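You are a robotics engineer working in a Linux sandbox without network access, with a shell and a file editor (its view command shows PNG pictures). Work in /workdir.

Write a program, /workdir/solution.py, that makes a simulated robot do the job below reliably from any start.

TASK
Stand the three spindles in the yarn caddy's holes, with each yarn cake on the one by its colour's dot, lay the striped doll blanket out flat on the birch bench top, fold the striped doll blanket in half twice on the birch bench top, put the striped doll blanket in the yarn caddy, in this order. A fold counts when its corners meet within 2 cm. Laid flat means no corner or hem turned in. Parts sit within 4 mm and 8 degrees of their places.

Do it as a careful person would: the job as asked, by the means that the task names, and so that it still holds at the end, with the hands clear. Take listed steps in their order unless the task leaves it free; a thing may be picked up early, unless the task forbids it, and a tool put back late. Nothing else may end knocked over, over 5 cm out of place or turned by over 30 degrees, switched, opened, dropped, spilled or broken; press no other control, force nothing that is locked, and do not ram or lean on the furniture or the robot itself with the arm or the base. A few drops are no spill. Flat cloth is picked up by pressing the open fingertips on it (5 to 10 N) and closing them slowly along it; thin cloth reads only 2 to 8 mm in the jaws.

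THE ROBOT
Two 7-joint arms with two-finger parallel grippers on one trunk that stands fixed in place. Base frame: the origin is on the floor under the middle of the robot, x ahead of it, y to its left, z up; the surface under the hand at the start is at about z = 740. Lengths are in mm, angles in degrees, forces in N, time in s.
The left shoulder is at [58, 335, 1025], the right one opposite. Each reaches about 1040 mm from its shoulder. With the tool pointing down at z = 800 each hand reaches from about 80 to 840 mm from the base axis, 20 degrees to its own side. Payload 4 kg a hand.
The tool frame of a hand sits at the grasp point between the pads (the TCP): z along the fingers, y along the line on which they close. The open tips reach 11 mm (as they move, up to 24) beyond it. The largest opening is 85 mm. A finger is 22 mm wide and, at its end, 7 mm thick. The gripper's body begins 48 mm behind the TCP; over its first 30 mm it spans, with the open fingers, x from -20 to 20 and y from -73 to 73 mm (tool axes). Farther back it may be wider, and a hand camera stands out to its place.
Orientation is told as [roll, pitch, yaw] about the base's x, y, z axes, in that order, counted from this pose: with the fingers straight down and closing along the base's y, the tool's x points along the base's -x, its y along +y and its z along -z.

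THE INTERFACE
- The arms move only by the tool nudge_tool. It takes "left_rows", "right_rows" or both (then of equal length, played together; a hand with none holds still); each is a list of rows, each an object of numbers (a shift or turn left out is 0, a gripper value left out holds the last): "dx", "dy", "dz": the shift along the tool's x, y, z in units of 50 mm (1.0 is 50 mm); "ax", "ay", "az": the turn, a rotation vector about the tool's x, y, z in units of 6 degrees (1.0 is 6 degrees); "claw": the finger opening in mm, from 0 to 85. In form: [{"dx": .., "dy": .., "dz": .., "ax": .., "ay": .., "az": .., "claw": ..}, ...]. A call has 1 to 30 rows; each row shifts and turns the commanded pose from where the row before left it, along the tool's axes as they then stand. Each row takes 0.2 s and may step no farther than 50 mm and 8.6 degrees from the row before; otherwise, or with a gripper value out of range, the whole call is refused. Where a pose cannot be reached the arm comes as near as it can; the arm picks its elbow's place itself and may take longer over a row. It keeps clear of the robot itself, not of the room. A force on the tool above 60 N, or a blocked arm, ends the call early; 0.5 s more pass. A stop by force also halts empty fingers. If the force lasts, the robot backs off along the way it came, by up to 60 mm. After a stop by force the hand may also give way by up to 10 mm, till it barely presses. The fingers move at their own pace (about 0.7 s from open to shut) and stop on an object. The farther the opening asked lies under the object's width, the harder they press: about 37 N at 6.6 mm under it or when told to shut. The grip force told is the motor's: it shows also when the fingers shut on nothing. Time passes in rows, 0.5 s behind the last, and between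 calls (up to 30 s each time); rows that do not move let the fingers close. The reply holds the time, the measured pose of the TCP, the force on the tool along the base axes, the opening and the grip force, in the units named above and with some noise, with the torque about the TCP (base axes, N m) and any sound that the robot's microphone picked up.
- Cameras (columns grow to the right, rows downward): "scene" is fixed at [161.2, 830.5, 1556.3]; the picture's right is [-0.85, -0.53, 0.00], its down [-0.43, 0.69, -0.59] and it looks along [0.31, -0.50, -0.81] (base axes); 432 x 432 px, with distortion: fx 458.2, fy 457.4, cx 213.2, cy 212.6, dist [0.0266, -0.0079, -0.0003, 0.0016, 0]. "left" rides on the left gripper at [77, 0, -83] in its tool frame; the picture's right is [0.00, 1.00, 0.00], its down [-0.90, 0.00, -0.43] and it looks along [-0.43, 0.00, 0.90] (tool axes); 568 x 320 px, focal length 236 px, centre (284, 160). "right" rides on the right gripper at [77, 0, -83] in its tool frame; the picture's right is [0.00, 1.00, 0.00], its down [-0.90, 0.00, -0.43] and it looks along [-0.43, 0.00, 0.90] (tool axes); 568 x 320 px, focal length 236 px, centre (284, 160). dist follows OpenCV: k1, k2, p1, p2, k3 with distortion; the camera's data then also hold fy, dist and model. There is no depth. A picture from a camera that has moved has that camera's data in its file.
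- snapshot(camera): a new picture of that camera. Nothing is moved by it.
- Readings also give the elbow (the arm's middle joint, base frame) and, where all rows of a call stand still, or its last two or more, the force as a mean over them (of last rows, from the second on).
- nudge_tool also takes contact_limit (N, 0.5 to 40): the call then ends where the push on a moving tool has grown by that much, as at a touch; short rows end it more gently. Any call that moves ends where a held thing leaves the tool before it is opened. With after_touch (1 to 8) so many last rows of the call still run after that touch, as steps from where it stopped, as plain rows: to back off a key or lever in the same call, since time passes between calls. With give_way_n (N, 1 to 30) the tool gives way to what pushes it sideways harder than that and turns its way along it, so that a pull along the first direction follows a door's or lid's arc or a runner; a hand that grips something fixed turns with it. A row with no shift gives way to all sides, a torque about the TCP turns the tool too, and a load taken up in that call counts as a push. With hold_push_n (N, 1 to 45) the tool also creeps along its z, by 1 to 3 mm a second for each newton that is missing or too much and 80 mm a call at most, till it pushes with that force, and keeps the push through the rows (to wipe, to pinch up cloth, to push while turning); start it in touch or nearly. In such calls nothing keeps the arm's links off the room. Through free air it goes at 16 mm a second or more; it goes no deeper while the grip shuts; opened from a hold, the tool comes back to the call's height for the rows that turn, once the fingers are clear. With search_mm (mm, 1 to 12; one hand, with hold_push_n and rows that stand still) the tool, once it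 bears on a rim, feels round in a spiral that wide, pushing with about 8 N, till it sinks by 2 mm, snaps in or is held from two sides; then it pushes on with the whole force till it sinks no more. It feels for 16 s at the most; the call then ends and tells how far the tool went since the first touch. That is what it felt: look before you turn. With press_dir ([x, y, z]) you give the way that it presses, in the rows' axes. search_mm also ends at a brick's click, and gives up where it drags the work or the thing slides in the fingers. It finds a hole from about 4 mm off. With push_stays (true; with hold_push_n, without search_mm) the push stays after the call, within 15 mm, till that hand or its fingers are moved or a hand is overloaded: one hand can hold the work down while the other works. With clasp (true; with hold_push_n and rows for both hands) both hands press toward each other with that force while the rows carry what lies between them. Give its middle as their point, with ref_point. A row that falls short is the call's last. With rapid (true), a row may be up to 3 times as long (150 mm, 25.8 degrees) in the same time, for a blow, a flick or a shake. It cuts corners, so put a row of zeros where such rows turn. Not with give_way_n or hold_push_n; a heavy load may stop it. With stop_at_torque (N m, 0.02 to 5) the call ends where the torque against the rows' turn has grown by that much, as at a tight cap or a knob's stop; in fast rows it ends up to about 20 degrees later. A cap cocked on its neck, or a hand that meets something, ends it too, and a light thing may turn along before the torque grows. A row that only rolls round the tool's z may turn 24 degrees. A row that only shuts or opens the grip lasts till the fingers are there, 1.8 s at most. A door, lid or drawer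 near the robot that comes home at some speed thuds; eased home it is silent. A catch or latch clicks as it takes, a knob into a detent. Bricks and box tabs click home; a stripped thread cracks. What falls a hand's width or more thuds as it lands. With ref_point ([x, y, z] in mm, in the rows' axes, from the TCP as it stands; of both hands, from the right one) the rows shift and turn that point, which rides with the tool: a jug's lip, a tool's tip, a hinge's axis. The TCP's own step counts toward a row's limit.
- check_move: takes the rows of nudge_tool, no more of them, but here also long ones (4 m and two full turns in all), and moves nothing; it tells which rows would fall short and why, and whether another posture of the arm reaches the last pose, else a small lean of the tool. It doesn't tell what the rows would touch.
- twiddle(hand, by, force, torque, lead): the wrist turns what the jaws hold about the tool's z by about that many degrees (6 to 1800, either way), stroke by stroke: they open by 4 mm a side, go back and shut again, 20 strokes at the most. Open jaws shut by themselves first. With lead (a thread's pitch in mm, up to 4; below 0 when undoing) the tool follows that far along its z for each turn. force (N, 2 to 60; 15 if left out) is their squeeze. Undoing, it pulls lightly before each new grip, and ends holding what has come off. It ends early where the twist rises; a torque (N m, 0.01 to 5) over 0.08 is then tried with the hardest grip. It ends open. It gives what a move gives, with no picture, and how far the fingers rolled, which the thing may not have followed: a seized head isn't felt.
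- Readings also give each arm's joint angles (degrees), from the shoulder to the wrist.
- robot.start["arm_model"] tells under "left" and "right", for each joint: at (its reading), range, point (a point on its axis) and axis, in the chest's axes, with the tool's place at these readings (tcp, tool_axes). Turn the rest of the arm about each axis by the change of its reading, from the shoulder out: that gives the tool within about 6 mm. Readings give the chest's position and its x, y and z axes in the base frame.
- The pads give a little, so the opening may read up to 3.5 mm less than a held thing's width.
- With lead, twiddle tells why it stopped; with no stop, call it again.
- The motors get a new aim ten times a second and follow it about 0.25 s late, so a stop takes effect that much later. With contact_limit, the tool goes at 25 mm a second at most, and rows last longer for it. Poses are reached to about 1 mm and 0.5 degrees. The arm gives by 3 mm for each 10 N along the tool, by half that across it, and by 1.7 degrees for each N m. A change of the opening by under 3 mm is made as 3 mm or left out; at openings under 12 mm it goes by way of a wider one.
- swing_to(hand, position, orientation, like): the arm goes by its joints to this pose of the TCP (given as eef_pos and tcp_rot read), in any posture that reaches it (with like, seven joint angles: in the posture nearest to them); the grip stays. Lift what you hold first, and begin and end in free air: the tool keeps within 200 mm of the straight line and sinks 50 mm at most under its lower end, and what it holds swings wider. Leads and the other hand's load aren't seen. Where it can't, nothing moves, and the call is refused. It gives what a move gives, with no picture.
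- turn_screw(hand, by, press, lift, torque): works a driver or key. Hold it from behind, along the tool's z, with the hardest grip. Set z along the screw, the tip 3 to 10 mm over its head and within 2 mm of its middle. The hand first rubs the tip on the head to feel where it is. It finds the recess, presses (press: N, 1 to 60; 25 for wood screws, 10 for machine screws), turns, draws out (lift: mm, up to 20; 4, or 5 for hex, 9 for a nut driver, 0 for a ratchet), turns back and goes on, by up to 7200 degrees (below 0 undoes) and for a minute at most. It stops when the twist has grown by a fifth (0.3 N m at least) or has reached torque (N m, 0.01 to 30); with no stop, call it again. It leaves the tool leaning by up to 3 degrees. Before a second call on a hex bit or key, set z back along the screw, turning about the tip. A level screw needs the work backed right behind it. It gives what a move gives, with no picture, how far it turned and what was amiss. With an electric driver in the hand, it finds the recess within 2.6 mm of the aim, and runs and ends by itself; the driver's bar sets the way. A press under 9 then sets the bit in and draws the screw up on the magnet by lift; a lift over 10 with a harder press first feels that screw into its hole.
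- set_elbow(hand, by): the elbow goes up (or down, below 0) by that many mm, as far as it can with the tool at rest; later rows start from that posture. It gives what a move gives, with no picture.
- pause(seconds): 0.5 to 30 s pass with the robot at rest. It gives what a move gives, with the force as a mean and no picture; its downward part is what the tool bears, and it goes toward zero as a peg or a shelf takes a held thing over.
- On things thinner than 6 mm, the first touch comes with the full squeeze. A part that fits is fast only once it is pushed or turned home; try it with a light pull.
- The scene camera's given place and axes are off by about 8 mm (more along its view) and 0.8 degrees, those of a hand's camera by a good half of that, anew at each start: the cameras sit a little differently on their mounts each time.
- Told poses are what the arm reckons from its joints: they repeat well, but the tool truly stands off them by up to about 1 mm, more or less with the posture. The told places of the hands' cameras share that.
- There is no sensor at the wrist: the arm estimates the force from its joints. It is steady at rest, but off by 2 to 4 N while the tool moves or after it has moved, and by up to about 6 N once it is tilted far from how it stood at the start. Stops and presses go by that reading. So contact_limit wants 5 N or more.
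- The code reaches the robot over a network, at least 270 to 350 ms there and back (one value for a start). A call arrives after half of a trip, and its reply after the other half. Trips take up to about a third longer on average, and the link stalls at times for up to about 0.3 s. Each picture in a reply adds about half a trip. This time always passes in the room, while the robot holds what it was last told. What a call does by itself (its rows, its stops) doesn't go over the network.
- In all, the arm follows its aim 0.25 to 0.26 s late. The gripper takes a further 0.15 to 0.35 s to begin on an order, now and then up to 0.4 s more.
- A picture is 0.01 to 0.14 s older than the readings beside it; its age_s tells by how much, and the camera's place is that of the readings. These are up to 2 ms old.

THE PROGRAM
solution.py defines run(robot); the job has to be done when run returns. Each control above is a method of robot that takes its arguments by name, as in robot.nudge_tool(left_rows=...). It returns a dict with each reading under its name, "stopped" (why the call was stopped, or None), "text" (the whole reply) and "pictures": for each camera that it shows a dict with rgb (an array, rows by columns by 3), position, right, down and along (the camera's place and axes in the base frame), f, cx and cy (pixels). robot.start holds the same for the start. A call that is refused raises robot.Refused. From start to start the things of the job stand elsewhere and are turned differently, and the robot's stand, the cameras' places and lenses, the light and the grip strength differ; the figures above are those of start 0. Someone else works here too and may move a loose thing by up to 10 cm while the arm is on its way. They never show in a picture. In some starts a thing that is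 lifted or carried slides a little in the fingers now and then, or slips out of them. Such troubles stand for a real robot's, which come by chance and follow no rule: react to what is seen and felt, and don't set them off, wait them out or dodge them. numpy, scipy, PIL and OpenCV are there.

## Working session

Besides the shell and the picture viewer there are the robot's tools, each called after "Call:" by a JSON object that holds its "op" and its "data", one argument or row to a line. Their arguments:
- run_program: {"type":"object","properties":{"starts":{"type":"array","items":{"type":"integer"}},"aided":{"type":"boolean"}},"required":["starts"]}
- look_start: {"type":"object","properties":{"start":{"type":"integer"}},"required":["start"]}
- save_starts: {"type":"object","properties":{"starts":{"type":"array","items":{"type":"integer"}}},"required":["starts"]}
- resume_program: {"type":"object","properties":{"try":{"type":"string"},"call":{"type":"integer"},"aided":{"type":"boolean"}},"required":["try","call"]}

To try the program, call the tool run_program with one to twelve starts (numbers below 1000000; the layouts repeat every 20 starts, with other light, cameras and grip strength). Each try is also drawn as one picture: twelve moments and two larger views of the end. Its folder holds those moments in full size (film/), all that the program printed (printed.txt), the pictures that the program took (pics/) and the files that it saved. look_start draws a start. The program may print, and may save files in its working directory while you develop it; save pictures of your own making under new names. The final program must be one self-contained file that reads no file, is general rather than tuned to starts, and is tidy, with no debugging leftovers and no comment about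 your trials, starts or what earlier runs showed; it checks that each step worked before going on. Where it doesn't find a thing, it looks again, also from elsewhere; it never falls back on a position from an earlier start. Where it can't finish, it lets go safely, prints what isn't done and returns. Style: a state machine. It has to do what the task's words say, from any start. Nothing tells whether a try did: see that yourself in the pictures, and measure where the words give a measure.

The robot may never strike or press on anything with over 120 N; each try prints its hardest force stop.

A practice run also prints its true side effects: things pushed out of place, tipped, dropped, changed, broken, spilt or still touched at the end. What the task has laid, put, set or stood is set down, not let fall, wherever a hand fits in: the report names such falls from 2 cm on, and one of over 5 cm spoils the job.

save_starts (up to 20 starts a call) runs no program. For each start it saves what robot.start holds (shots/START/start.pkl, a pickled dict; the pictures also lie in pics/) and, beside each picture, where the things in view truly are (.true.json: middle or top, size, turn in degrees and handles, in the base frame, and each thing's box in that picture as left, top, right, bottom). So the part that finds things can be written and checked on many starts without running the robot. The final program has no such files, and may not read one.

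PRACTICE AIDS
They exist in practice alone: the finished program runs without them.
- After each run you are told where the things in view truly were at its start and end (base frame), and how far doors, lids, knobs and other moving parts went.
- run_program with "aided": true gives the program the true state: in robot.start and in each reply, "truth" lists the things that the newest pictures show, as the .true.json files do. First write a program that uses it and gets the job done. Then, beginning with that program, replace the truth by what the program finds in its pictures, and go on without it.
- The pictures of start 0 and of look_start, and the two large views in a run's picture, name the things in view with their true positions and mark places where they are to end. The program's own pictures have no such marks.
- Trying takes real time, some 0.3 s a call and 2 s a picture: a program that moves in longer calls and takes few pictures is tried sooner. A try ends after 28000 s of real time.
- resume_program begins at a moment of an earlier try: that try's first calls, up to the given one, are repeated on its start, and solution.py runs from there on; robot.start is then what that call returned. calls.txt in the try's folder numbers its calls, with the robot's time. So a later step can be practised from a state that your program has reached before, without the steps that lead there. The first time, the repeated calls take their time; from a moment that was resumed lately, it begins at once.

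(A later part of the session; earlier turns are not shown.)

```bash
cd /workdir; cat src/f_blanket.py
```

```text
# ---------------------------------------------------------------- spreading, folding and stowing the blanket

FAR_HEM = 665.0            # both hands reach the whole blanket when its far hem lies here
BLANKET_SEARCH = ((450, 80), (450, -150), (480, 300), (650, 100), (450, 550))
FOLD_SHIFT = 6.0           # the inner layer needs less cloth round the second crease, so it is laid aside by this
PACKET_WIDTH, PACKET_THICKNESS, PACKET_BITE = 142.0, 12.0, 46.0
HEMS_BEFORE_MIDDLE, STOW_OPENING = 68.0, 40.0
MOST_LEAN = 28.0
CARRY_HEIGHT = 1010.0
GRAZING = (18, 14, 11, 8, 5.5, 3, 0)  # heights at which to try for the top layer alone
# Ways of the fingertips as (distance, height over the ground), the distance counted from where the edge is to end.
LAY_WAY = ((280, 235), (350, 345), (346, 326), (310, 290), (262, 210), (180, 115), (87, 37), (27, 21))
# In a fold the fingers also trail by an angle, so that the cloth does not hang in a loop ahead of them.
FIRST_FOLD_WAY = ((297, 56, 0), (247, 116, 5), (172, 141, 10), (109, 121, 12), (72, 71, 9), (61, 41, 4), (59, 24, 0))
SECOND_FOLD_WAY = ((233, 46, 0), (193, 86, 8), (138, 106, 15), (83, 91, 17), (45, 56, 11), (30, 26, 0))
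# Ways of the inner fingertip with the folded blanket, the distance counted inward from its hems.
LIFT_WAY = ((51, 45), (86, 105), (155, 180))
STOW_WAY = ((124, 165), (114, 119), (50, 45), (20, 26), (35, 4))
LEAVE_WAY = ((5, 29), (5, 110))


class Nip:
    """How a hand takes an edge of cloth: one fingertip pins it, a bite inside the edge, and the other sweeps it up.

    The side is 1 where the hand's camera is to the left of the outward direction, else -1.  On thick cloth the
    hand leans outward, so that the outer fingertip still reaches the ground.
    """

    def __init__(self, hand, edge, outward, side, bite=34.0, thickness=0.0, tilt=0.0, ground=BENCH):
        self.hand, self.edge, self.outward, self.side = hand, np.array(edge, float), unit(outward), side
        self.bite, self.thickness, self.tilt, self.ground = bite, thickness, tilt, ground
        self.heading = bearing(outward) + 90 * side
        self.widest, self.press = (bite + 10, -1) if thickness else (bite + 8, 1)

    def pose(self, inward, height, opening=5.0):
        """The pose with the inner fingertip so far inside the edge, and the outer one so high over the ground."""
        lean = min(math.asin(min(1, self.thickness / (opening + 6.5))), math.radians(MOST_LEAN))
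        place = at(self.edge - inward * self.outward, self.ground + height + (opening + 6.5) * math.sin(lean))
        inner_tip = np.array([0, -self.side * opening / 2, tip_reach(opening)])
        return holding(inner_tip, place, self.heading, self.tilt, self.side * math.degrees(lean))

    def ready(self, height):
        return self.pose(self.bite, height, self.widest)

    def carrying(self, tips, heading, trail=0.0):
        """The pose with the shut fingertips at a place, and swung outward by an angle."""
        return holding(tip_reach(0) * UP, tips, heading, self.tilt, -self.side * trail)

    def along(self, way):
        return [self.pose(inward, height, self.thickness) for inward, height in way]

    def closing(self, height):
        return [np.r_[self.pose(self.bite, self.press + height, opening), opening if opening > 8 else 0]
                for opening in np.r_[np.arange(self.widest - 4, 11, -4), 6]]


class BlanketWork:
    """The states that spread the blanket, fold it twice and lay it in the caddy's tray."""

    def __init__(self, body, eyes, caddy_work):
        self.body, self.eyes, self.caddy_work = body, eyes, caddy_work
        self.shape, self.stowed = CRUMPLED, False
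        self.place = np.array(BLANKET_SEARCH[0], float)
        self.stripes = self.corners = None
        self.spreads = self.hem_spreads = self.setbacks = 0
        self.way_down = {}

    def undone(self):
        return [step for step, done in (('lay the blanket out flat', self.shape >= FLAT),
                                        ('fold it in half twice', self.shape == QUARTERED),
                                        ('put it in the caddy', self.stowed)) if not done]

    def start(self):
        return self.survey

    def look(self, place, distance=500):
        self.body.park('right')
        target = at(place - [distance / 14, 0], BENCH)
        view = self.eyes.look_at('left', target, distance, -bearing(place - self.body.chain['left'].base))
        return Stripes(view, place, BENCH + 6, self.caddy_work.caddy.top_gear())

    def survey(self):
        """Find the blanket, see how it lies and choose what comes next."""
        for place in (self.place, *np.array(BLANKET_SEARCH, float)):
            stripes = self.look(place)
            if stripes.found:
                break
        else:
            raise Setback('the blanket does not show')
        if not stripes.whole or norm(stripes.centre() - place) > 70:
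            stripes = self.look(stripes.centre(), 540)
        if not stripes.found:
            raise Setback('the blanket does not show')
        self.stripes, self.place = stripes, stripes.centre()
        log('survey', self.place, stripes.whole, [len(hem) for hem in stripes.hems()]); corners()  #DBG
        caddy = self.caddy_work.caddy
        if caddy.beyond(stripes.points).min() < 0:
            self.stowed = (self.shape == QUARTERED and caddy.in_tray(stripes.points).mean() > 0.995
                           and stripes.corners(STOWED, TRAY_FLOOR) is not None)
            log('STOWED', self.stowed, caddy.in_tray(stripes.points).mean(), caddy.own(stripes.points).min(0), caddy.own(stripes.points).max(0))  #DBG
            if self.stowed:
                return None
            self.shape = CRUMPLED
            return self.spread
        for shape in range(min(self.shape + 1, QUARTERED), CRUMPLED, -1):
            self.corners = stripes.corners(shape)
            if self.corners is not None:
                log('SHAPE', shape, self.corners.reshape(4, 2).round().astype(int).tolist())  #DBG
                self.shape, self.hem_spreads = shape, 0
                return {FLAT: self.fold_once, HALVED: self.fold_twice, QUARTERED: self.stow}[shape]
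        self.shape = CRUMPLED
        return self.spread

    # ---- holding cloth

    def can_carry(self, nips, ways):
        """Whether the hands can take the cloth by these nips and go on along these ways."""
        points = self.caddy_work.obstacles()
        return (all(hand_clearance(nip.ready(0), nip.widest, points) > 3 for nip in nips) and self.body.can_follow(
            {nip.hand: [nip.ready(100), nip.ready(0), *ways[nip.hand]] for nip in nips}))

    def reach_over(self, nips):
        """Bring hands over their nips.  The one nearer to the robot goes first, since it lies under the other's arm."""
        body, nips = self.body, sorted(nips, key=lambda nip: nip.edge[0] + 60 * (nip.hand == 'right'))
        if nips[0].hand == 'right':
            body.park('left')
        for nip in nips:
            body.travel(nip.hand, nip.ready(100), opening=nip.widest)
            body.raise_elbow(nip.hand, 8 if len(nips) > 1 else 60)
        if self.shape > CRUMPLED and self.stripes.has_moved(self.eyes.look('left')):
            raise Setback('the blanket has been moved')

    def pinch(self, nips, heights=(0,)):
        """Take edges of the cloth, at the first of some heights where the fingers catch it."""
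        body = self.body
        self.reach_over(nips)
        body.go_both({nip.hand: [nip.ready(25 + 2 * heights[0])] for nip in nips})
        for height in heights:
            if body.move({nip.hand: [nip.ready(nip.press + height)] for nip in nips}, pace=5,
                         contact_limit=10 if height else 22):
                for nip in nips:
                    nip.ground += max(0, body.aim[nip.hand][2] - nip.ready(2 + height)[2])
            self.way_down.update({nip.hand: [body.aim[nip.hand]] for nip in nips})
            body.go_both({nip.hand: nip.closing(height) for nip in nips})
            body.grip(0, *(nip.hand for nip in nips))
            log('   pinch', height, [(nip.hand, body.opening(nip.hand)) for nip in nips])  #DBG
            nips = [nip for nip in nips if body.opening(nip.hand) < 2.2]
            if not nips:
                return
            body.grip(nips[0].widest, *(nip.hand for nip in nips))
        raise Setback('the fingers have missed the cloth')

    def release(self, opening, aside):
        """Open the hands, shift them aside while they do, and lift them."""
        body, hands = self.body, list(self.way_down)
        self.way_down = {}
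        body.move({hand: [np.r_[shifted(body.aim[hand], at(aside * share, 0)), opening * share]
                          for share in (0.25, 0.5, 0.75, 1, 1, 1)] for hand in hands})
        body.move({hand: [shifted(body.aim[hand], 80 * UP)] for hand in hands})

    def let_go(self):
        """Put down what the hands still hold, and take them away, the farther one first."""
        body = self.body
        self.setbacks += 1
        if self.way_down:
            if body.move(self.way_down, pace=25):
                body.move({hand: [at_height(body.aim[hand], BENCH + 60)] for hand in self.way_down}, contact_limit=8)
            self.release(50, np.zeros(2))
        for hand in sorted(HANDS, key=lambda hand: -body.aim[hand][0]):
            with contextlib.suppress(Setback):
                body.park(hand)
        return self.survey

    # ---- spreading

    def lane(self):
        """How far to the left the flat blanket keeps best clear of the other things."""
        points = np.vstack([self.stripes.clutter(), self.caddy_work.caddy.solid()[:, :2]])
        beside = points[abs(points[:, 0] - FAR_HEM + BLANKET_LENGTH / 2) < BLANKET_LENGTH / 2 + 45, 1]
        lanes = np.arange(-80, 181, 5.0)
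        room = np.min(abs(beside - lanes[:, None]) - BLANKET_WIDTH / 2, axis=1, initial=45)
        lane = lanes[np.argmax(room - 0.1 * abs(lanes - np.clip(self.place[1], 50, 120)))]
        log('   lane', lane, room.max())  #DBG
        return lane

    def hem_holds(self):
        """Ways to take a hem with both hands: the nips, the length of hem between them, and whether it turns over."""
        floor_at = self.caddy_work.caddy.floor_at
        for hem in self.stripes.hems():
            inset = int(np.clip((len(hem) - 140) / 2, 20, 37))
            order = HANDS if hem[0, 1] > hem[-1, 1] else HANDS[::-1]
            for sides, hands in itertools.product(((-1, 1), (1, 1), (-1, -1), (1, -1)), (order, order[::-1])):
                nips = [Nip(hand, hem[index], -left_of(hem[index + 16] - hem[index - 16]), side, tilt=lean * side,
                            ground=floor_at(hem[index]))
                        for hand, index, side, lean in zip(hands, (inset, len(hem) - 1 - inset), sides, (6, -6))]
                yield nips, len(hem) - 1 - 2 * inset, hands[0] == 'left'

    def tip_holds(self):
        """Ways to take the blanket by one tip and turn it over, to bring a hidden hem to light."""
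        for tip, outward in self.stripes.tips(self.place + 25 * toward(137 * self.spreads)):
            for hand, side in itertools.product(HANDS, (1, -1)):
                yield [Nip(hand, tip, outward, side, ground=self.caddy_work.caddy.floor_at(tip))], 0, True

    @staticmethod
    def ways_to_spread(nips, span, over, end, course):
        """The hands' ways up from their nips, together round to a course, and along it to where the edge is to end."""
        middles = [at(end - back * toward(course), BENCH + height * (1 if span else 1.2)) for back, height in LAY_WAY]
        starts = [nip.pose(nip.bite, 90)[:3] for nip in nips]
        middle, ways = np.mean(starts, 0), {}
        for nip, start in zip(nips, starts):
            spoke, aside = start - middle, course + (90 if nip.hand == 'left' else -90)
            heading = course + 180 * over + 90 * nip.side
            swing = wrap(aside - bearing(spoke)) if span else 0
            turn = swing + wrap(heading - nip.heading - swing)
            ways[nip.hand] = []
            for share in (0, 0.25, 0.5, 0.75):
                out = (norm(spoke) + share * (span / 2 - norm(spoke))) * toward(bearing(spoke) + share * swing)
                ways[nip.hand].append(pose(middle + share * (middles[0] - middle) + at(out, 0),
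                                           nip.heading + share * turn, nip.tilt))
            ways[nip.hand] += [nip.carrying(place + at(span / 2 * toward(aside), 0), heading) for place in middles]
        return ways

    def plans_to_spread(self):
        """By a hem the blanket is drawn away from the robot; by a tip to the left, which lays its hems within reach."""
        lane = self.lane()
        for nips, span, over in itertools.chain(self.hem_holds() if self.hem_spreads < 4 else (), self.tip_holds()):
            end, course = (np.array([FAR_HEM, lane]), 0) if span else (np.array([440, lane + 160]), 90)
            ways = self.ways_to_spread(nips, span, over, end, course)
            if self.can_carry(nips, ways):
                yield nips, span, ways, end, course

    def spread(self):
        """Lift the blanket till it hangs free and draw it out over the bench; after setbacks, by another hold."""
        self.shape = CRUMPLED
        plan = next(itertools.islice(self.plans_to_spread(), self.setbacks // 2 % 4, None), None)
        if plan is None:
            raise Setback('the blanket is out of reach')
        nips, span, ways, end, course = plan
        log('   hold', [(nip.hand, nip.edge, round(nip.heading)) for nip in nips], span)  #DBG
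        layered = self.spreads > 0 and self.stripes.cloth.sum() < 0.7 * BLANKET_LENGTH * BLANKET_WIDTH
        self.spreads += 1
        self.hem_spreads = self.hem_spreads + 1 if span else 0
        self.pinch(nips, GRAZING if layered else (0,))
        self.way_down = {hand: way[-4:] for hand, way in ways.items()}
        self.body.go_both({hand: way[:-6] for hand, way in ways.items()}, pace=25)
        self.body.go_both({hand: way[-6:] for hand, way in ways.items()}, pace=25)
        self.release(56, 30 * toward(course))
        self.place, self.setbacks = end - BLANKET_LENGTH / 2 * toward(course), 0
        return self.survey

    # ---- folding

    def fold(self, nips, ends, way, flick):
        """Carry edges over to where they are to end.  Returns False where that is out of reach."""
        for share in (1, 0.5, 0):
            ways = {nip.hand: [nip.carrying(at(end + back * unit(nip.edge - end), BENCH + height), nip.heading, share * trail)
                               for back, height, trail in way] for nip, end in zip(nips, ends)}
            if self.can_carry(nips, ways):
                break
        else:
            return False
        log('   trail', share)  #DBG
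        self.pinch(nips)
        self.way_down = {nip.hand: [ways[nip.hand][2], ways[nip.hand][0], nip.pose(27, 21)] for nip in nips}
        self.body.go_both(ways, pace=25)
        self.release(60, flick * unit(ends[0] - nips[0].edge))
        return True

    def fold_once(self):
        """Lay the far hem on the near one."""
        near, far = (pair[np.argsort(-pair[:, 1])] for pair in self.corners[np.argsort(self.corners[..., 0].sum(1))])
        leftward = unit(far[0] - far[1])
        insets = np.array([-14 * leftward, 14 * leftward])
        nips = [Nip(hand, edge, -left_of(leftward), 1) for hand, edge in zip(HANDS, far + insets)]
        if leftward[1] < 0.8 or not self.fold(nips, near + insets - FOLD_SHIFT * leftward, FIRST_FOLD_WAY, 25):
            return self.spread
        self.place = (3 * near + far).mean(0) / 4
        return self.survey

    def fold_twice(self):
        """Seen from the hems, lay the left half on the right one."""
        inward = unit(self.corners[1].sum(0) - self.corners[0].sum(0))
        right, left = np.argsort(self.corners.sum(0) @ left_of(inward))
        leftward = unit(self.corners[1, left] - self.corners[1, right])
        nip = Nip('left', self.corners[:, left].mean(0) - FOLD_SHIFT / 2 * leftward, leftward, -1)
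        end = nip.edge - (BLANKET_WIDTH - FOLD_SHIFT / 2) * leftward + inward
        if not self.fold([nip], [end], SECOND_FOLD_WAY, 0):
            return self.spread
        self.place = nip.edge - 0.75 * BLANKET_WIDTH * leftward
        return self.survey

    # ---- stowing

    @staticmethod
    def packet_nip(corner, inward, side, ground):
        """The nip on the hems of the folded blanket, given the corner where they all meet."""
        return Nip('left', corner + 64 * left_of(inward), -inward, side, PACKET_BITE, PACKET_THICKNESS, ground=ground)

    def ways_to_stow(self, take):
        """Nips at which the blanket can be set down in the tray, each with its worth."""
        chain, caddy, points = self.body.chain['left'], self.caddy_work.caddy, self.caddy_work.obstacles()
        lift = take.along(LIFT_WAY)
        if not self.can_carry([take], {'left': lift}):
            return
        for quarter, aside in itertools.product(range(4), (0, -25, 25)):
            inward = toward(caddy.angle + 90 * quarter)
            corner = caddy.point(0, TRAY_MIDDLE) - HEMS_BEFORE_MIDDLE * inward + (aside - PACKET_WIDTH / 2) * left_of(inward)
            put = self.packet_nip(corner, inward, take.side, TRAY_FLOOR)
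            way = put.along(STOW_WAY)
            room = hand_clearance(way[-1], STOW_OPENING, points)
            ease = min(map(chain.ease, (at_height(way[0], CARRY_HEIGHT), *way[::2]))) if room > 2 else 0
            if ease > 4:
                turn = abs(wrap(chain.twist(way[0])) - wrap(chain.twist(lift[-1])))
                yield min(ease, 18) + min(room, 10) - turn / 20 - abs(aside) / 5, put

    def stow(self):
        """Take the folded blanket by its hems and lay it in the tray."""
        body = self.body
        self.caddy_work.locate()
        inward = unit(self.corners[1].sum(0) - self.corners[0].sum(0))
        corner = min(self.corners[0], key=lambda corner: corner @ left_of(inward))
        takes = [self.packet_nip(corner, inward, side, BENCH) for side in (1, -1)]
        plans = [(worth, take, put) for take in takes for worth, put in self.ways_to_stow(take)]
        if not plans:
            return self.spread
        worth, take, put = max(plans, key=lambda plan: plan[0])
        log('   stow plan %.0f' % worth, take.side, round(wrap(bearing(-put.outward) - self.caddy_work.caddy.angle)), self.caddy_work.caddy.own(put.edge))  #DBG
        self.pinch([take])
        corners('pinched')  #DBG
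        self.way_down = {'left': take.along(STOW_WAY)}
        body.go('left', *take.along(LIFT_WAY), pace=25)
        way = put.along(STOW_WAY)
        body.travel('left', way[0], CARRY_HEIGHT, pace=25)
        self.eyes.look('left'); corners('carried')  #DBG
        if body.opening('left') < PACKET_THICKNESS - 4:
            raise Setback('the blanket has slipped')
        self.way_down = {'left': way[1:]}
        self.place = self.caddy_work.caddy.point(0, TRAY_MIDDLE)
        body.go('left', *way[1:], pace=25)
        self.way_down = {}
        body.grip(STOW_OPENING, 'left')
        body.go('left', *[np.r_[stop, 50] for stop in put.along(LEAVE_WAY)], pace=25)
        return self.survey
```

```bash
cd /workdir; cat src/e_cloth.py src/b_view.py
```

```text
# ---------------------------------------------------------------- the blanket in pictures

BLANKET_LENGTH, BLANKET_WIDTH, STRIPE = 337.0, 275.0, 37.5
CRUMPLED, FLAT, HALVED, QUARTERED, STOWED = range(5)
# For each shape: the height of its rim, its least and greatest size across and along the stripes, its blue
# stripes, and how much of a corner may be rounded off.
SHAPES = {FLAT: (3.0, (328, 346), (267, 284), 2, 7.0),
          HALVED: (9.0, (159, 176), (268, 289), 1, 9.5),
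          QUARTERED: (16.0, (159, 175), (125, 150.5), 1, 10.0),
          STOWED: (16.0, (150, 186), (120, 160), 1, 25.0)}


def grown(mask, cells):
    return cv2.distanceTransform((~mask).astype(np.uint8), cv2.DIST_L2, 5) <= cells


def blobs(mask, least):
    """The connected parts of a mask that have some least number of cells, largest first."""
    _, labels, stats, _ = cv2.connectedComponentsWithStats(mask.astype(np.uint8))
    sizes = stats[1:, cv2.CC_STAT_AREA]
    return [labels == index + 1 for index in np.argsort(-sizes) if sizes[index] >= least]


class Stripes:
    """The blanket as a view shows it on a level: its pink and blue stripes, and the cloth that they span.

    Colours within the outline of some other thing, given as points on it, are left out.
    """

    def __init__(self, view, middle, level, other):
        self.view, self.middle, self.level, self.other = view, middle, level, other
        self.plan = plan = Plan(view, middle, level, 380)
        red, green, blue = np.moveaxis(cv2.GaussianBlur(plan.log, (0, 0), 1), -1, 0)
        allowed = plan.seen.astype(np.uint8)
        outline = view.on_level(view.pixels(other), level)[:, :2] - plan.points[0, 0]
        cv2.fillConvexPoly(allowed, cv2.convexHull(outline[:, ::-1].astype(np.int32)), 0)
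        glare = cv2.dilate(plan.rgb, np.ones((5, 5)))
        rosy = red - 2 * green + blue > np.interp(glare[..., 0], [235, 253], [0.42, 0.12])
        bluish = blue - red > np.interp(glare[..., 2], [235, 253], [0.42, 0.2])
        pink, blue = (sum(blobs(mask & (allowed > 0), 120), np.zeros_like(rosy))
                      for mask in (ndimage.binary_closing(rosy & (red > blue - 0.15), iterations=2), bluish & ~rosy))
        parts = blobs(~grown(~grown(pink | blue, 32), 30), 4000)
        self.cloth = next((part for part in parts if (part & pink).sum() > 800), np.zeros_like(pink))
        self.pink, self.blue = pink & self.cloth, blue & self.cloth
        self.found = bool(self.cloth.any())
        self.whole = self.found and bool(plan.seen[grown(self.cloth, 6)].all())
        self.points = plan.points[self.pink | self.blue]

    def centre(self):
        return (self.points.min(0) + self.points.max(0)) / 2

    def covers(self, mask, points):
        return self.plan.read(mask.astype(np.uint8), points) > 0.5

    def has_moved(self, view):
        """Whether a newer view shows the stripes elsewhere, as far as both views see the same ground."""
        now = Stripes(view, self.middle, self.level, self.other)
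        both = self.plan.seen & now.plan.seen
        old, new = ((stripes.pink | stripes.blue) & both for stripes in (self, now))
        strays = (old & ~grown(new, 14)).sum() + (new & ~grown(old, 14)).sum()
        log('   moved?', old.sum(), new.sum(), strays)  #DBG
        return strays > 400 + 0.3 * old.sum()

    def corners(self, shape, ground=BENCH):
        """The corners [end][side], if the blanket lies in this shape.  A folded one has its hems at end 0."""
        height, across_range, along_range, blue_stripes, rounding = SHAPES[shape]
        seen = Stripes(self.view, self.middle, ground + height, self.other)
        stripes = blobs(seen.blue, 1500)
        if not seen.whole or len(stripes) != blue_stripes:
            return None
        along = np.linalg.eigh(np.cov(seen.plan.points[stripes[0]].T))[1][:, 1]
        axes = np.array([left_of(along), along])
        across = seen.points @ axes[0]
        if np.median(seen.plan.points[stripes[0]] @ axes[0]) < (across.min() + across.max()) / 2:
            axes[0] *= -1
        own = seen.points @ axes.T
        corners, cut = np.zeros((2, 2, 2)), []
        for end, side in itertools.product((0, 1), repeat=2):
            outward = own * [2 * end - 1, 2 * side - 1]
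            near = outward[np.linalg.norm(outward - outward[outward.sum(1).argmax()], axis=1) < 42]
            corner = np.percentile(near, 99, axis=0)
            cut.append(np.linalg.norm(near - corner, axis=1).min())
            corners[end, side] = corner * [2 * end - 1, 2 * side - 1] @ axes
        acrosses = np.r_[np.linalg.norm(corners[0] - corners[1], axis=1), np.ptp(own[:, 0])]
        alongs = np.r_[np.linalg.norm(corners[:, 0] - corners[:, 1], axis=1), np.ptp(own[:, 1])]
        filled = min(stripe.sum() for stripe in stripes) / (STRIPE * alongs[-1])
        log('   shape', shape, 'across', acrosses, 'along', alongs, 'cut', np.array(cut), 'filled %.2f' % filled)  #DBG
        self.rough = corners  #DBG
        fits = all(low <= size <= high for sizes, (low, high) in ((acrosses, across_range), (alongs, along_range))
                   for size in sizes)
        return corners if fits and max(cut) < rounding and filled > 0.7 else None

    def hems(self):
        """Stretches of pink hem with bare ground beside them, best first; the cloth lies to their left."""
        stretches = []
        for stripe in blobs(self.pink, 1200):
            cells = cv2.findContours(stripe.astype(np.uint8), cv2.RETR_EXTERNAL, cv2.CHAIN_APPROX_NONE)[0][0][:, 0]
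            line = ndimage.gaussian_filter1d(self.plan.points[cells[:, 1], cells[:, 0]], 3, axis=0, mode='wrap')
            way = np.r_[0, np.cumsum(np.linalg.norm(np.diff(line, axis=0), axis=1))]
            line = np.stack([np.interp(np.arange(way[-1]), way, axis) for axis in line.T], 1)
            ahead, behind = (np.arctan2(*(sign * (np.roll(line, -sign * 14, 0) - line)).T[::-1]) for sign in (1, -1))
            bend = wrap(np.degrees(ahead - behind))
            sharp = (bend > 52) & (bend == ndimage.maximum_filter1d(bend, 21, mode='wrap'))
            inward = np.c_[-np.sin(ahead) - np.sin(behind), np.cos(ahead) + np.cos(behind)] / 2
            free = ndimage.median_filter(~self.covers(self.cloth, line - 14 * inward), 15, mode='wrap') & ~sharp
            hemlike = self.covers(self.pink, line + 23 * inward) & ~self.covers(self.pink, line + 58 * inward)
            order = np.roll(np.arange(len(line)), -free.argmin())
            for run, in ndimage.find_objects(ndimage.label(free[order])[0]):
                good = np.flatnonzero(hemlike[order[run]])
                if len(good) > 120 and np.ptp(good) > 175:
                    picked = order[run][good[0]:good[-1]]
                    open_behind = self.covers(self.blue, (line + 2.5 * STRIPE * inward)[picked]).mean()
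                    stretches.append((len(picked) * (1 + open_behind), line[picked]))
        return [line for _, line in sorted(stretches, key=lambda stretch: -stretch[0])]

    def tips(self, middle):
        """The pink places that stand out farthest from a point, each with the direction in which it points."""
        pink, cloth = self.plan.points[self.pink], self.plan.points[self.cloth]
        while len(pink):
            tip = pink[np.linalg.norm(pink - middle, axis=1).argmax()]
            yield tip, tip - cloth[np.linalg.norm(cloth - tip, axis=1) < 60].mean(0)
            pink = pink[np.linalg.norm(pink - tip, axis=1) > 70]

    def clutter(self):
        """Points where something lies on the bench, told by its having a warmer hue than the wood."""
        plan = Plan(self.view, self.middle, BENCH, 520, 4)
        warmth = cv2.blur(plan.log[..., 0] - plan.log[..., 2], (3, 3))
        plain = plan.seen & (plan.rgb.max(-1) < 245) & ~self.covers(grown(self.cloth, 8), plan.points)
        odd = plain & (warmth > np.median(warmth[plain]) + 0.3)
        return plan.points[sum(blobs(odd, 60), np.zeros_like(odd))]


# ---------------------------------------------------------------- pictures

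def between_cells(image, cells):
    values = ndimage.map_coordinates(image, cells.reshape(-1, 2).T, order=1, output=np.float32)
    return values.reshape(cells.shape[:-1])


class View:
    """One picture of a hand's camera.  The mount is that camera's error: a shift and a turn in its own axes."""

    def __init__(self, picture, tool, opening, mount):
        self.rgb = picture['rgb'].astype(np.float32)
        self.log = np.log(cv2.GaussianBlur(self.rgb, (0, 0), 0.6) + 6)
        self.focus, self.middle = picture['f'], np.array([picture['cx'], picture['cy']])
        self.told_place = np.array(picture['position'], float)
        self.told_axes = np.array([picture['right'], picture['down'], picture['along']], float).T
        self.tool, self.opening = tool, opening
        self.correct(mount)
        self.clear = self.beside_fingers()

    def correct(self, mount):
        self.place = self.told_place + self.told_axes @ mount[:3]
        self.axes = self.told_axes @ Rotation.from_rotvec(mount[3:], degrees=True).as_matrix()

    def pixels(self, points):
        local = (points - self.place) @ self.axes
        return self.middle + self.focus * local[..., :2] / np.maximum(local[..., 2:], 1.0)

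    def rays(self, pixels):
        flat = (np.asarray(pixels, float) - self.middle) / self.focus
        return flat @ self.axes[:, :2].T + self.axes[:, 2]

    def on_level(self, pixels, z):
        rays = self.rays(pixels)
        return self.place + rays * (z - self.place[2]) / rays[..., 2:]

    def beside_fingers(self):
        """A mask of the pixels that the fingers do not hide."""
        clear = np.ones(self.rgb.shape[:2], np.uint8)
        inner, tip = self.opening / 2, tip_reach(self.opening)
        parts = ([(13, inner - 1, tip + 2), (13, inner + 11, tip + 2), (15, inner - 1, tip - 45),
                  (15, inner + 22, tip - 45)],
                 [(18, inner - 8, tip - 40), (18, inner + 34, tip - 40), (22, 0, -52), (22, 80, -60)])
        for side, part in itertools.product((1, -1), parts):
            corners = np.array([(front * x, side * y, z) for x, y, z in part for front in (1, -1)])
            outline = self.pixels(self.tool[:3] + corners @ axes_of(self.tool).T)
            cv2.fillConvexPoly(clear, cv2.convexHull(outline.astype(np.int32)), 0)
        return clear

    def read(self, image, points):
        return between_cells(image, self.pixels(points)[..., ::-1])

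    def sample(self, points):
        """The colours seen at a grid of points, and where they are in plain view."""
        where = self.pixels(points).astype(np.float32)
        colours = cv2.remap(self.rgb, where, None, cv2.INTER_LINEAR, borderMode=cv2.BORDER_REPLICATE)
        return colours, cv2.remap(self.clear, where, None, cv2.INTER_NEAREST) > 0


class Plan:
    """A level square of the room as a view shows it from straight above."""

    def __init__(self, view, middle, z, reach, scale=1.0, angle=0.0):
        self.scale, self.axes = scale, np.array([toward(angle), toward(angle + 90)])
        steps = np.arange(0, 2 * reach + scale / 2, scale) - reach
        self.points = np.asarray(middle[:2]) + np.stack(np.meshgrid(steps, steps, indexing='ij'), -1) @ self.axes
        self.rgb, self.seen = view.sample(np.dstack([self.points, np.full(self.points.shape[:2], z)]))
        self.log = np.log(self.rgb + 6)

    def read(self, image, points):
        return between_cells(image, (points - self.points[0, 0]) @ self.axes.T / self.scale)

    def ring_mean(self, image, inner, outer):
        size = math.ceil(outer / self.scale)
        radius = np.hypot(*np.mgrid[-size:size + 1, -size:size + 1]) * self.scale
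        kernel = ((radius >= inner) & (radius <= outer)).astype(np.float32)
        return cv2.filter2D(image, -1, kernel / kernel.sum(), borderType=cv2.BORDER_REPLICATE)

    def peaks(self, score, least, apart, most=12):
        """The places of the highest scores, best first."""
        highest = ndimage.maximum_filter(score, size=2 * round(apart / self.scale) + 1)
        cells = np.argwhere((score == highest) & (score > least))
        return [self.points[tuple(cell)] for cell in cells[np.argsort(-score[tuple(cells.T)])][:most]]


class Eyes:
    """Takes pictures with the hands' cameras and knows how those sit."""

    def __init__(self, body):
        self.body = body
        self.mount = {hand: np.zeros(6) for hand in HANDS}
        self.offset = np.zeros(3)

    def look(self, hand):
        picture = dict(self.body.robot.snapshot(camera=hand)['pictures'][hand])
        picture['position'] = np.array(picture['position']) - self.offset
        return View(picture, self.body.measured(hand), self.body.opening(hand), self.mount[hand])

    def look_at(self, hand, target, distance, twist=None, loaded=False):
        """A view of a target from above, with the wrist as near to a twist as it gets.  A loaded hand stays shut."""
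        chain = self.body.chain[hand]
        twist = chain.twist(self.body.aim[hand]) if twist is None else twist
        choices = sorted(itertools.product(range(-150, 151, 15), (25, 15, 5, -5, 35, 45)),
                         key=lambda choice: abs(choice[0] - twist) + 4 * abs(choice[1] - 25))
        sight = CAMERA_PLACE + distance * CAMERA_AXES @ unit([0, -0.35 if loaded else -0.12, 1])
        for turn, tilt in choices:
            tool = holding(sight, target, bearing(target[:2] - chain.base) + turn, tilt)
            if abs(wrap(chain.twist(tool))) < 160 and chain.ease(tool) > 14:
                self.body.travel(hand, tool, opening=None if loaded else 85)
                return self.look(hand)
        raise Setback('a place cannot be looked at')

    def align(self, views):
        """Take out the shift between the told places of camera and tool, from views at several headings."""
        rows = np.vstack([np.c_[axes_of(view.tool), np.eye(3)[:, :2]] for view in views])
        apart = np.concatenate([view.told_place - view.tool[:3] for view in views])
        shift = at(np.linalg.lstsq(rows, apart, rcond=None)[0][3:], 0)
        self.offset += shift
        for view in views:
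            view.told_place -= shift


def bench_end(view):
    """How far to the left the bench shows, told by the warm hue of its wood."""
    plan = Plan(view, (600, 850), BENCH, 300, 5)
    wood = plan.seen & (plan.log[..., 0] - plan.log[..., 2] > np.where(plan.rgb[..., 0] > 240, 0.05, 0.2))
    return plan.points[0, np.cumprod(wood.sum(0) > 4) > 0, 1].max(initial=0)


# ---------------------------------------------------------------- the caddy

BLOCK_TOP, RIM_TOP, TRAY_FLOOR = 770.0, 772.0, 746.0
HOLE_PITCH, DOT_BEFORE_HOLE = 80.0, 37.5
CADDY_HALF_WIDTH, WALL, BLOCK_END, TRAY_START, TRAY_END = 128.0, 8.0, 47.0, -49.0, -275.0
TRAY_MIDDLE = (TRAY_START + TRAY_END) / 2
COLOURS = ('blue', 'pink', 'cream')
# Round marks: their radius, and the mix of log red, green and blue in which they stand out from their ground.
SPOTS = {'hole': (4.3, (-0.4, -0.4, -0.2)),
         'blue': (8.7, (-0.9, 0.0, 0.9)), 'pink': (8.7, (1.0, -2.0, 1.0)), 'cream': (8.7, (-1.5, 0.0, 3.0)),
         'blue core': (9.0, (1.0, 0.0, -1.0)), 'pink core': (9.0, (-0.5, 1.5, -1.0)),
         'cream core': (6.8, (-0.3, -0.4, -0.3))}


class Caddy:
    """Its own frame has its origin at the middle hole, x along the holes and y away from the tray."""

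    def __init__(self, origin, angle, colours):
        self.origin, self.angle, self.colours = np.array(origin, float), angle, colours

    def point(self, x, y):
        return self.origin + x * toward(self.angle) + y * toward(self.angle + 90)

    def own(self, point):
        return (point[..., :2] - self.origin) @ np.array([toward(self.angle), toward(self.angle + 90)]).T

    def hole(self, index):
        return self.point((index - 1) * HOLE_PITCH, 0)

    def beyond(self, points):
        """How far points lie outside the caddy's outline."""
        x, y = self.own(points).T
        return np.max([abs(x) - CADDY_HALF_WIDTH, y - BLOCK_END, TRAY_END - WALL - y], axis=0)

    def in_tray(self, points):
        return (self.beyond(points) < -WALL / 2) & (self.own(points)[..., 1] < TRAY_START + WALL / 2)

    def floor_at(self, point):
        if self.beyond(point) > 0:
            return BENCH
        return BLOCK_TOP if self.own(point)[1] > TRAY_START else TRAY_FLOOR

    def solid(self):
        """Points on the top of the walls and of the block."""
        x, y = np.meshgrid(np.linspace(-CADDY_HALF_WIDTH, CADDY_HALF_WIDTH, 33), np.linspace(TRAY_END - WALL, BLOCK_END, 42))
        keep = (abs(x) > CADDY_HALF_WIDTH - WALL - 1) | (y < TRAY_END + 1) | (y > TRAY_START - 3)
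        return np.c_[self.point(x[keep][:, None], y[keep][:, None]), np.full(keep.sum(), RIM_TOP)]

    def top_gear(self):
        """The corners of the room over the block that the dots and the cakes take up."""
        return np.array([at(self.point(x, y), z) for x in (-115, 115) for y, z in
                         ((TRAY_START, BLOCK_TOP), (-32, BLOCK_TOP + 42), (35, BLOCK_TOP + 42), (35, BLOCK_TOP))])

    def marks(self):
        """The holes and dots: kind and place in the caddy's frame."""
        for index, colour in enumerate(self.colours):
            yield 'hole', ((index - 1) * HOLE_PITCH, 0.0)
            yield colour, ((index - 1) * HOLE_PITCH, -DOT_BEFORE_HOLE)


def mark_contrast(plan, kind):
    radius, tint = SPOTS[kind][0], plan.log @ np.float32(SPOTS[kind][1])
    return (plan.ring_mean(tint, 0, 0.75 * radius) - plan.ring_mean(tint, radius + 2.5, radius + 6)) * plan.seen


def find_caddy(view, middle, reach, order=None):
    """The caddy, by its row of three dots and the holes beside them; None where it does not show.

    Once the order of the dots' colours is known, the holes need not show.
    """
    plan = Plan(view, middle, BLOCK_TOP, reach)
    contrast = {kind: mark_contrast(plan, kind) for kind in ('hole', *COLOURS)}
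    near = {kind: ndimage.maximum_filter(score, size=7) for kind, score in contrast.items()}
    best, found = 0.0, None
    for blue, pink in itertools.product(*(plan.peaks(contrast[kind], 0.2, 10, 25) for kind in ('blue', 'pink'))):
        for colours in [order] if order else itertools.permutations(COLOURS):
            step = (blue - pink) / (colours.index('blue') - colours.index('pink'))
            size = norm(step) / HOLE_PITCH
            if abs(size - 1) > 0.12:
                continue
            dots = [pink + (index - colours.index('pink')) * step for index in range(3)]
            holes = [dot + size * DOT_BEFORE_HOLE * left_of(unit(step)) for dot in dots]
            scores = [plan.read(near[kind], dot) for kind, dot in zip(colours, dots)]
            scores += scores if order else [plan.read(near['hole'], hole) for hole in holes]
            total = np.clip(scores, 0, 0.5).sum() * 2
            if total > max(best, 3.9):
                best, found = total, Caddy(holes[1], bearing(step), colours)
    return found


def spot_middle(plan, kind, play):
    """The middle of a round mark within some play of the plan's middle, or None."""
    radius, middle = SPOTS[kind][0], plan.points.mean((0, 1))
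    contrast = mark_contrast(plan, kind) * (np.linalg.norm(plan.points - middle, axis=-1) <= play)
    if contrast.max() < 0.25:
        return None
    spot = plan.points[np.unravel_index(contrast.argmax(), contrast.shape)]
    shade = plan.rgb.mean(-1) if kind in ('hole', 'cream core') else plan.log @ np.float32(SPOTS[kind][1])
    for _ in range(3):
        away = np.linalg.norm(plan.points - spot, axis=-1)
        inside, around = away < radius + 2.5, (away > radius + 2) & (away < radius + 5)
        if not plan.seen[inside].all():
            return None
        ground, mark = np.median(shade[around]), np.median(shade[away < 0.7 * radius])
        weight = np.clip(((shade - ground) / (mark - ground + 1e-6) - 0.3) / 0.4, 0, 1) * inside
        if not 0.65 < weight.sum() * plan.scale ** 2 / (math.pi * radius ** 2) < 1.4:
            return None
        spot = np.tensordot(weight, plan.points, 2) / weight.sum()
    return spot


def read_marks(view, caddy, play=5.0):
    """For each mark that shows: its place in the caddy's frame and its pixel."""
    found = []
    for kind, own in caddy.marks():
        spot = spot_middle(Plan(view, caddy.point(*own), BLOCK_TOP, play + 16, 0.5), kind, play)
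        if spot is not None:
            found.append((own, view.pixels(at(spot, BLOCK_TOP))))
    return found


def fit_caddy(caddy, sightings, mount=None):
    """Fit the caddy to marks read in views and, where a first guess of it is given, the camera's mount too.

    Returns the caddy, the mount and the mean miss.
    """
    def misses(guess):
        fitted, rows = Caddy(guess[:2], guess[2], caddy.colours), []
        for view, marks in sightings:
            if mount is not None:
                view.correct(guess[3:])
            rows += [view.on_level(pixel, BLOCK_TOP)[:2] - fitted.point(*own) for own, pixel in marks]
        return np.concatenate(rows)

    doubt = np.array([6, 6, 12, 0.6, 0.6, 0.6])
    first = np.r_[caddy.origin, caddy.angle, [] if mount is None else mount]
    best = least_squares(lambda guess: np.r_[misses(guess) / 0.5, guess[3:] / doubt[:len(guess) - 3]], first,
                         loss='soft_l1', f_scale=2.0).x
    return Caddy(best[:2], best[2], caddy.colours), best[3:], float(np.sqrt(np.mean(misses(best) ** 2)))
```

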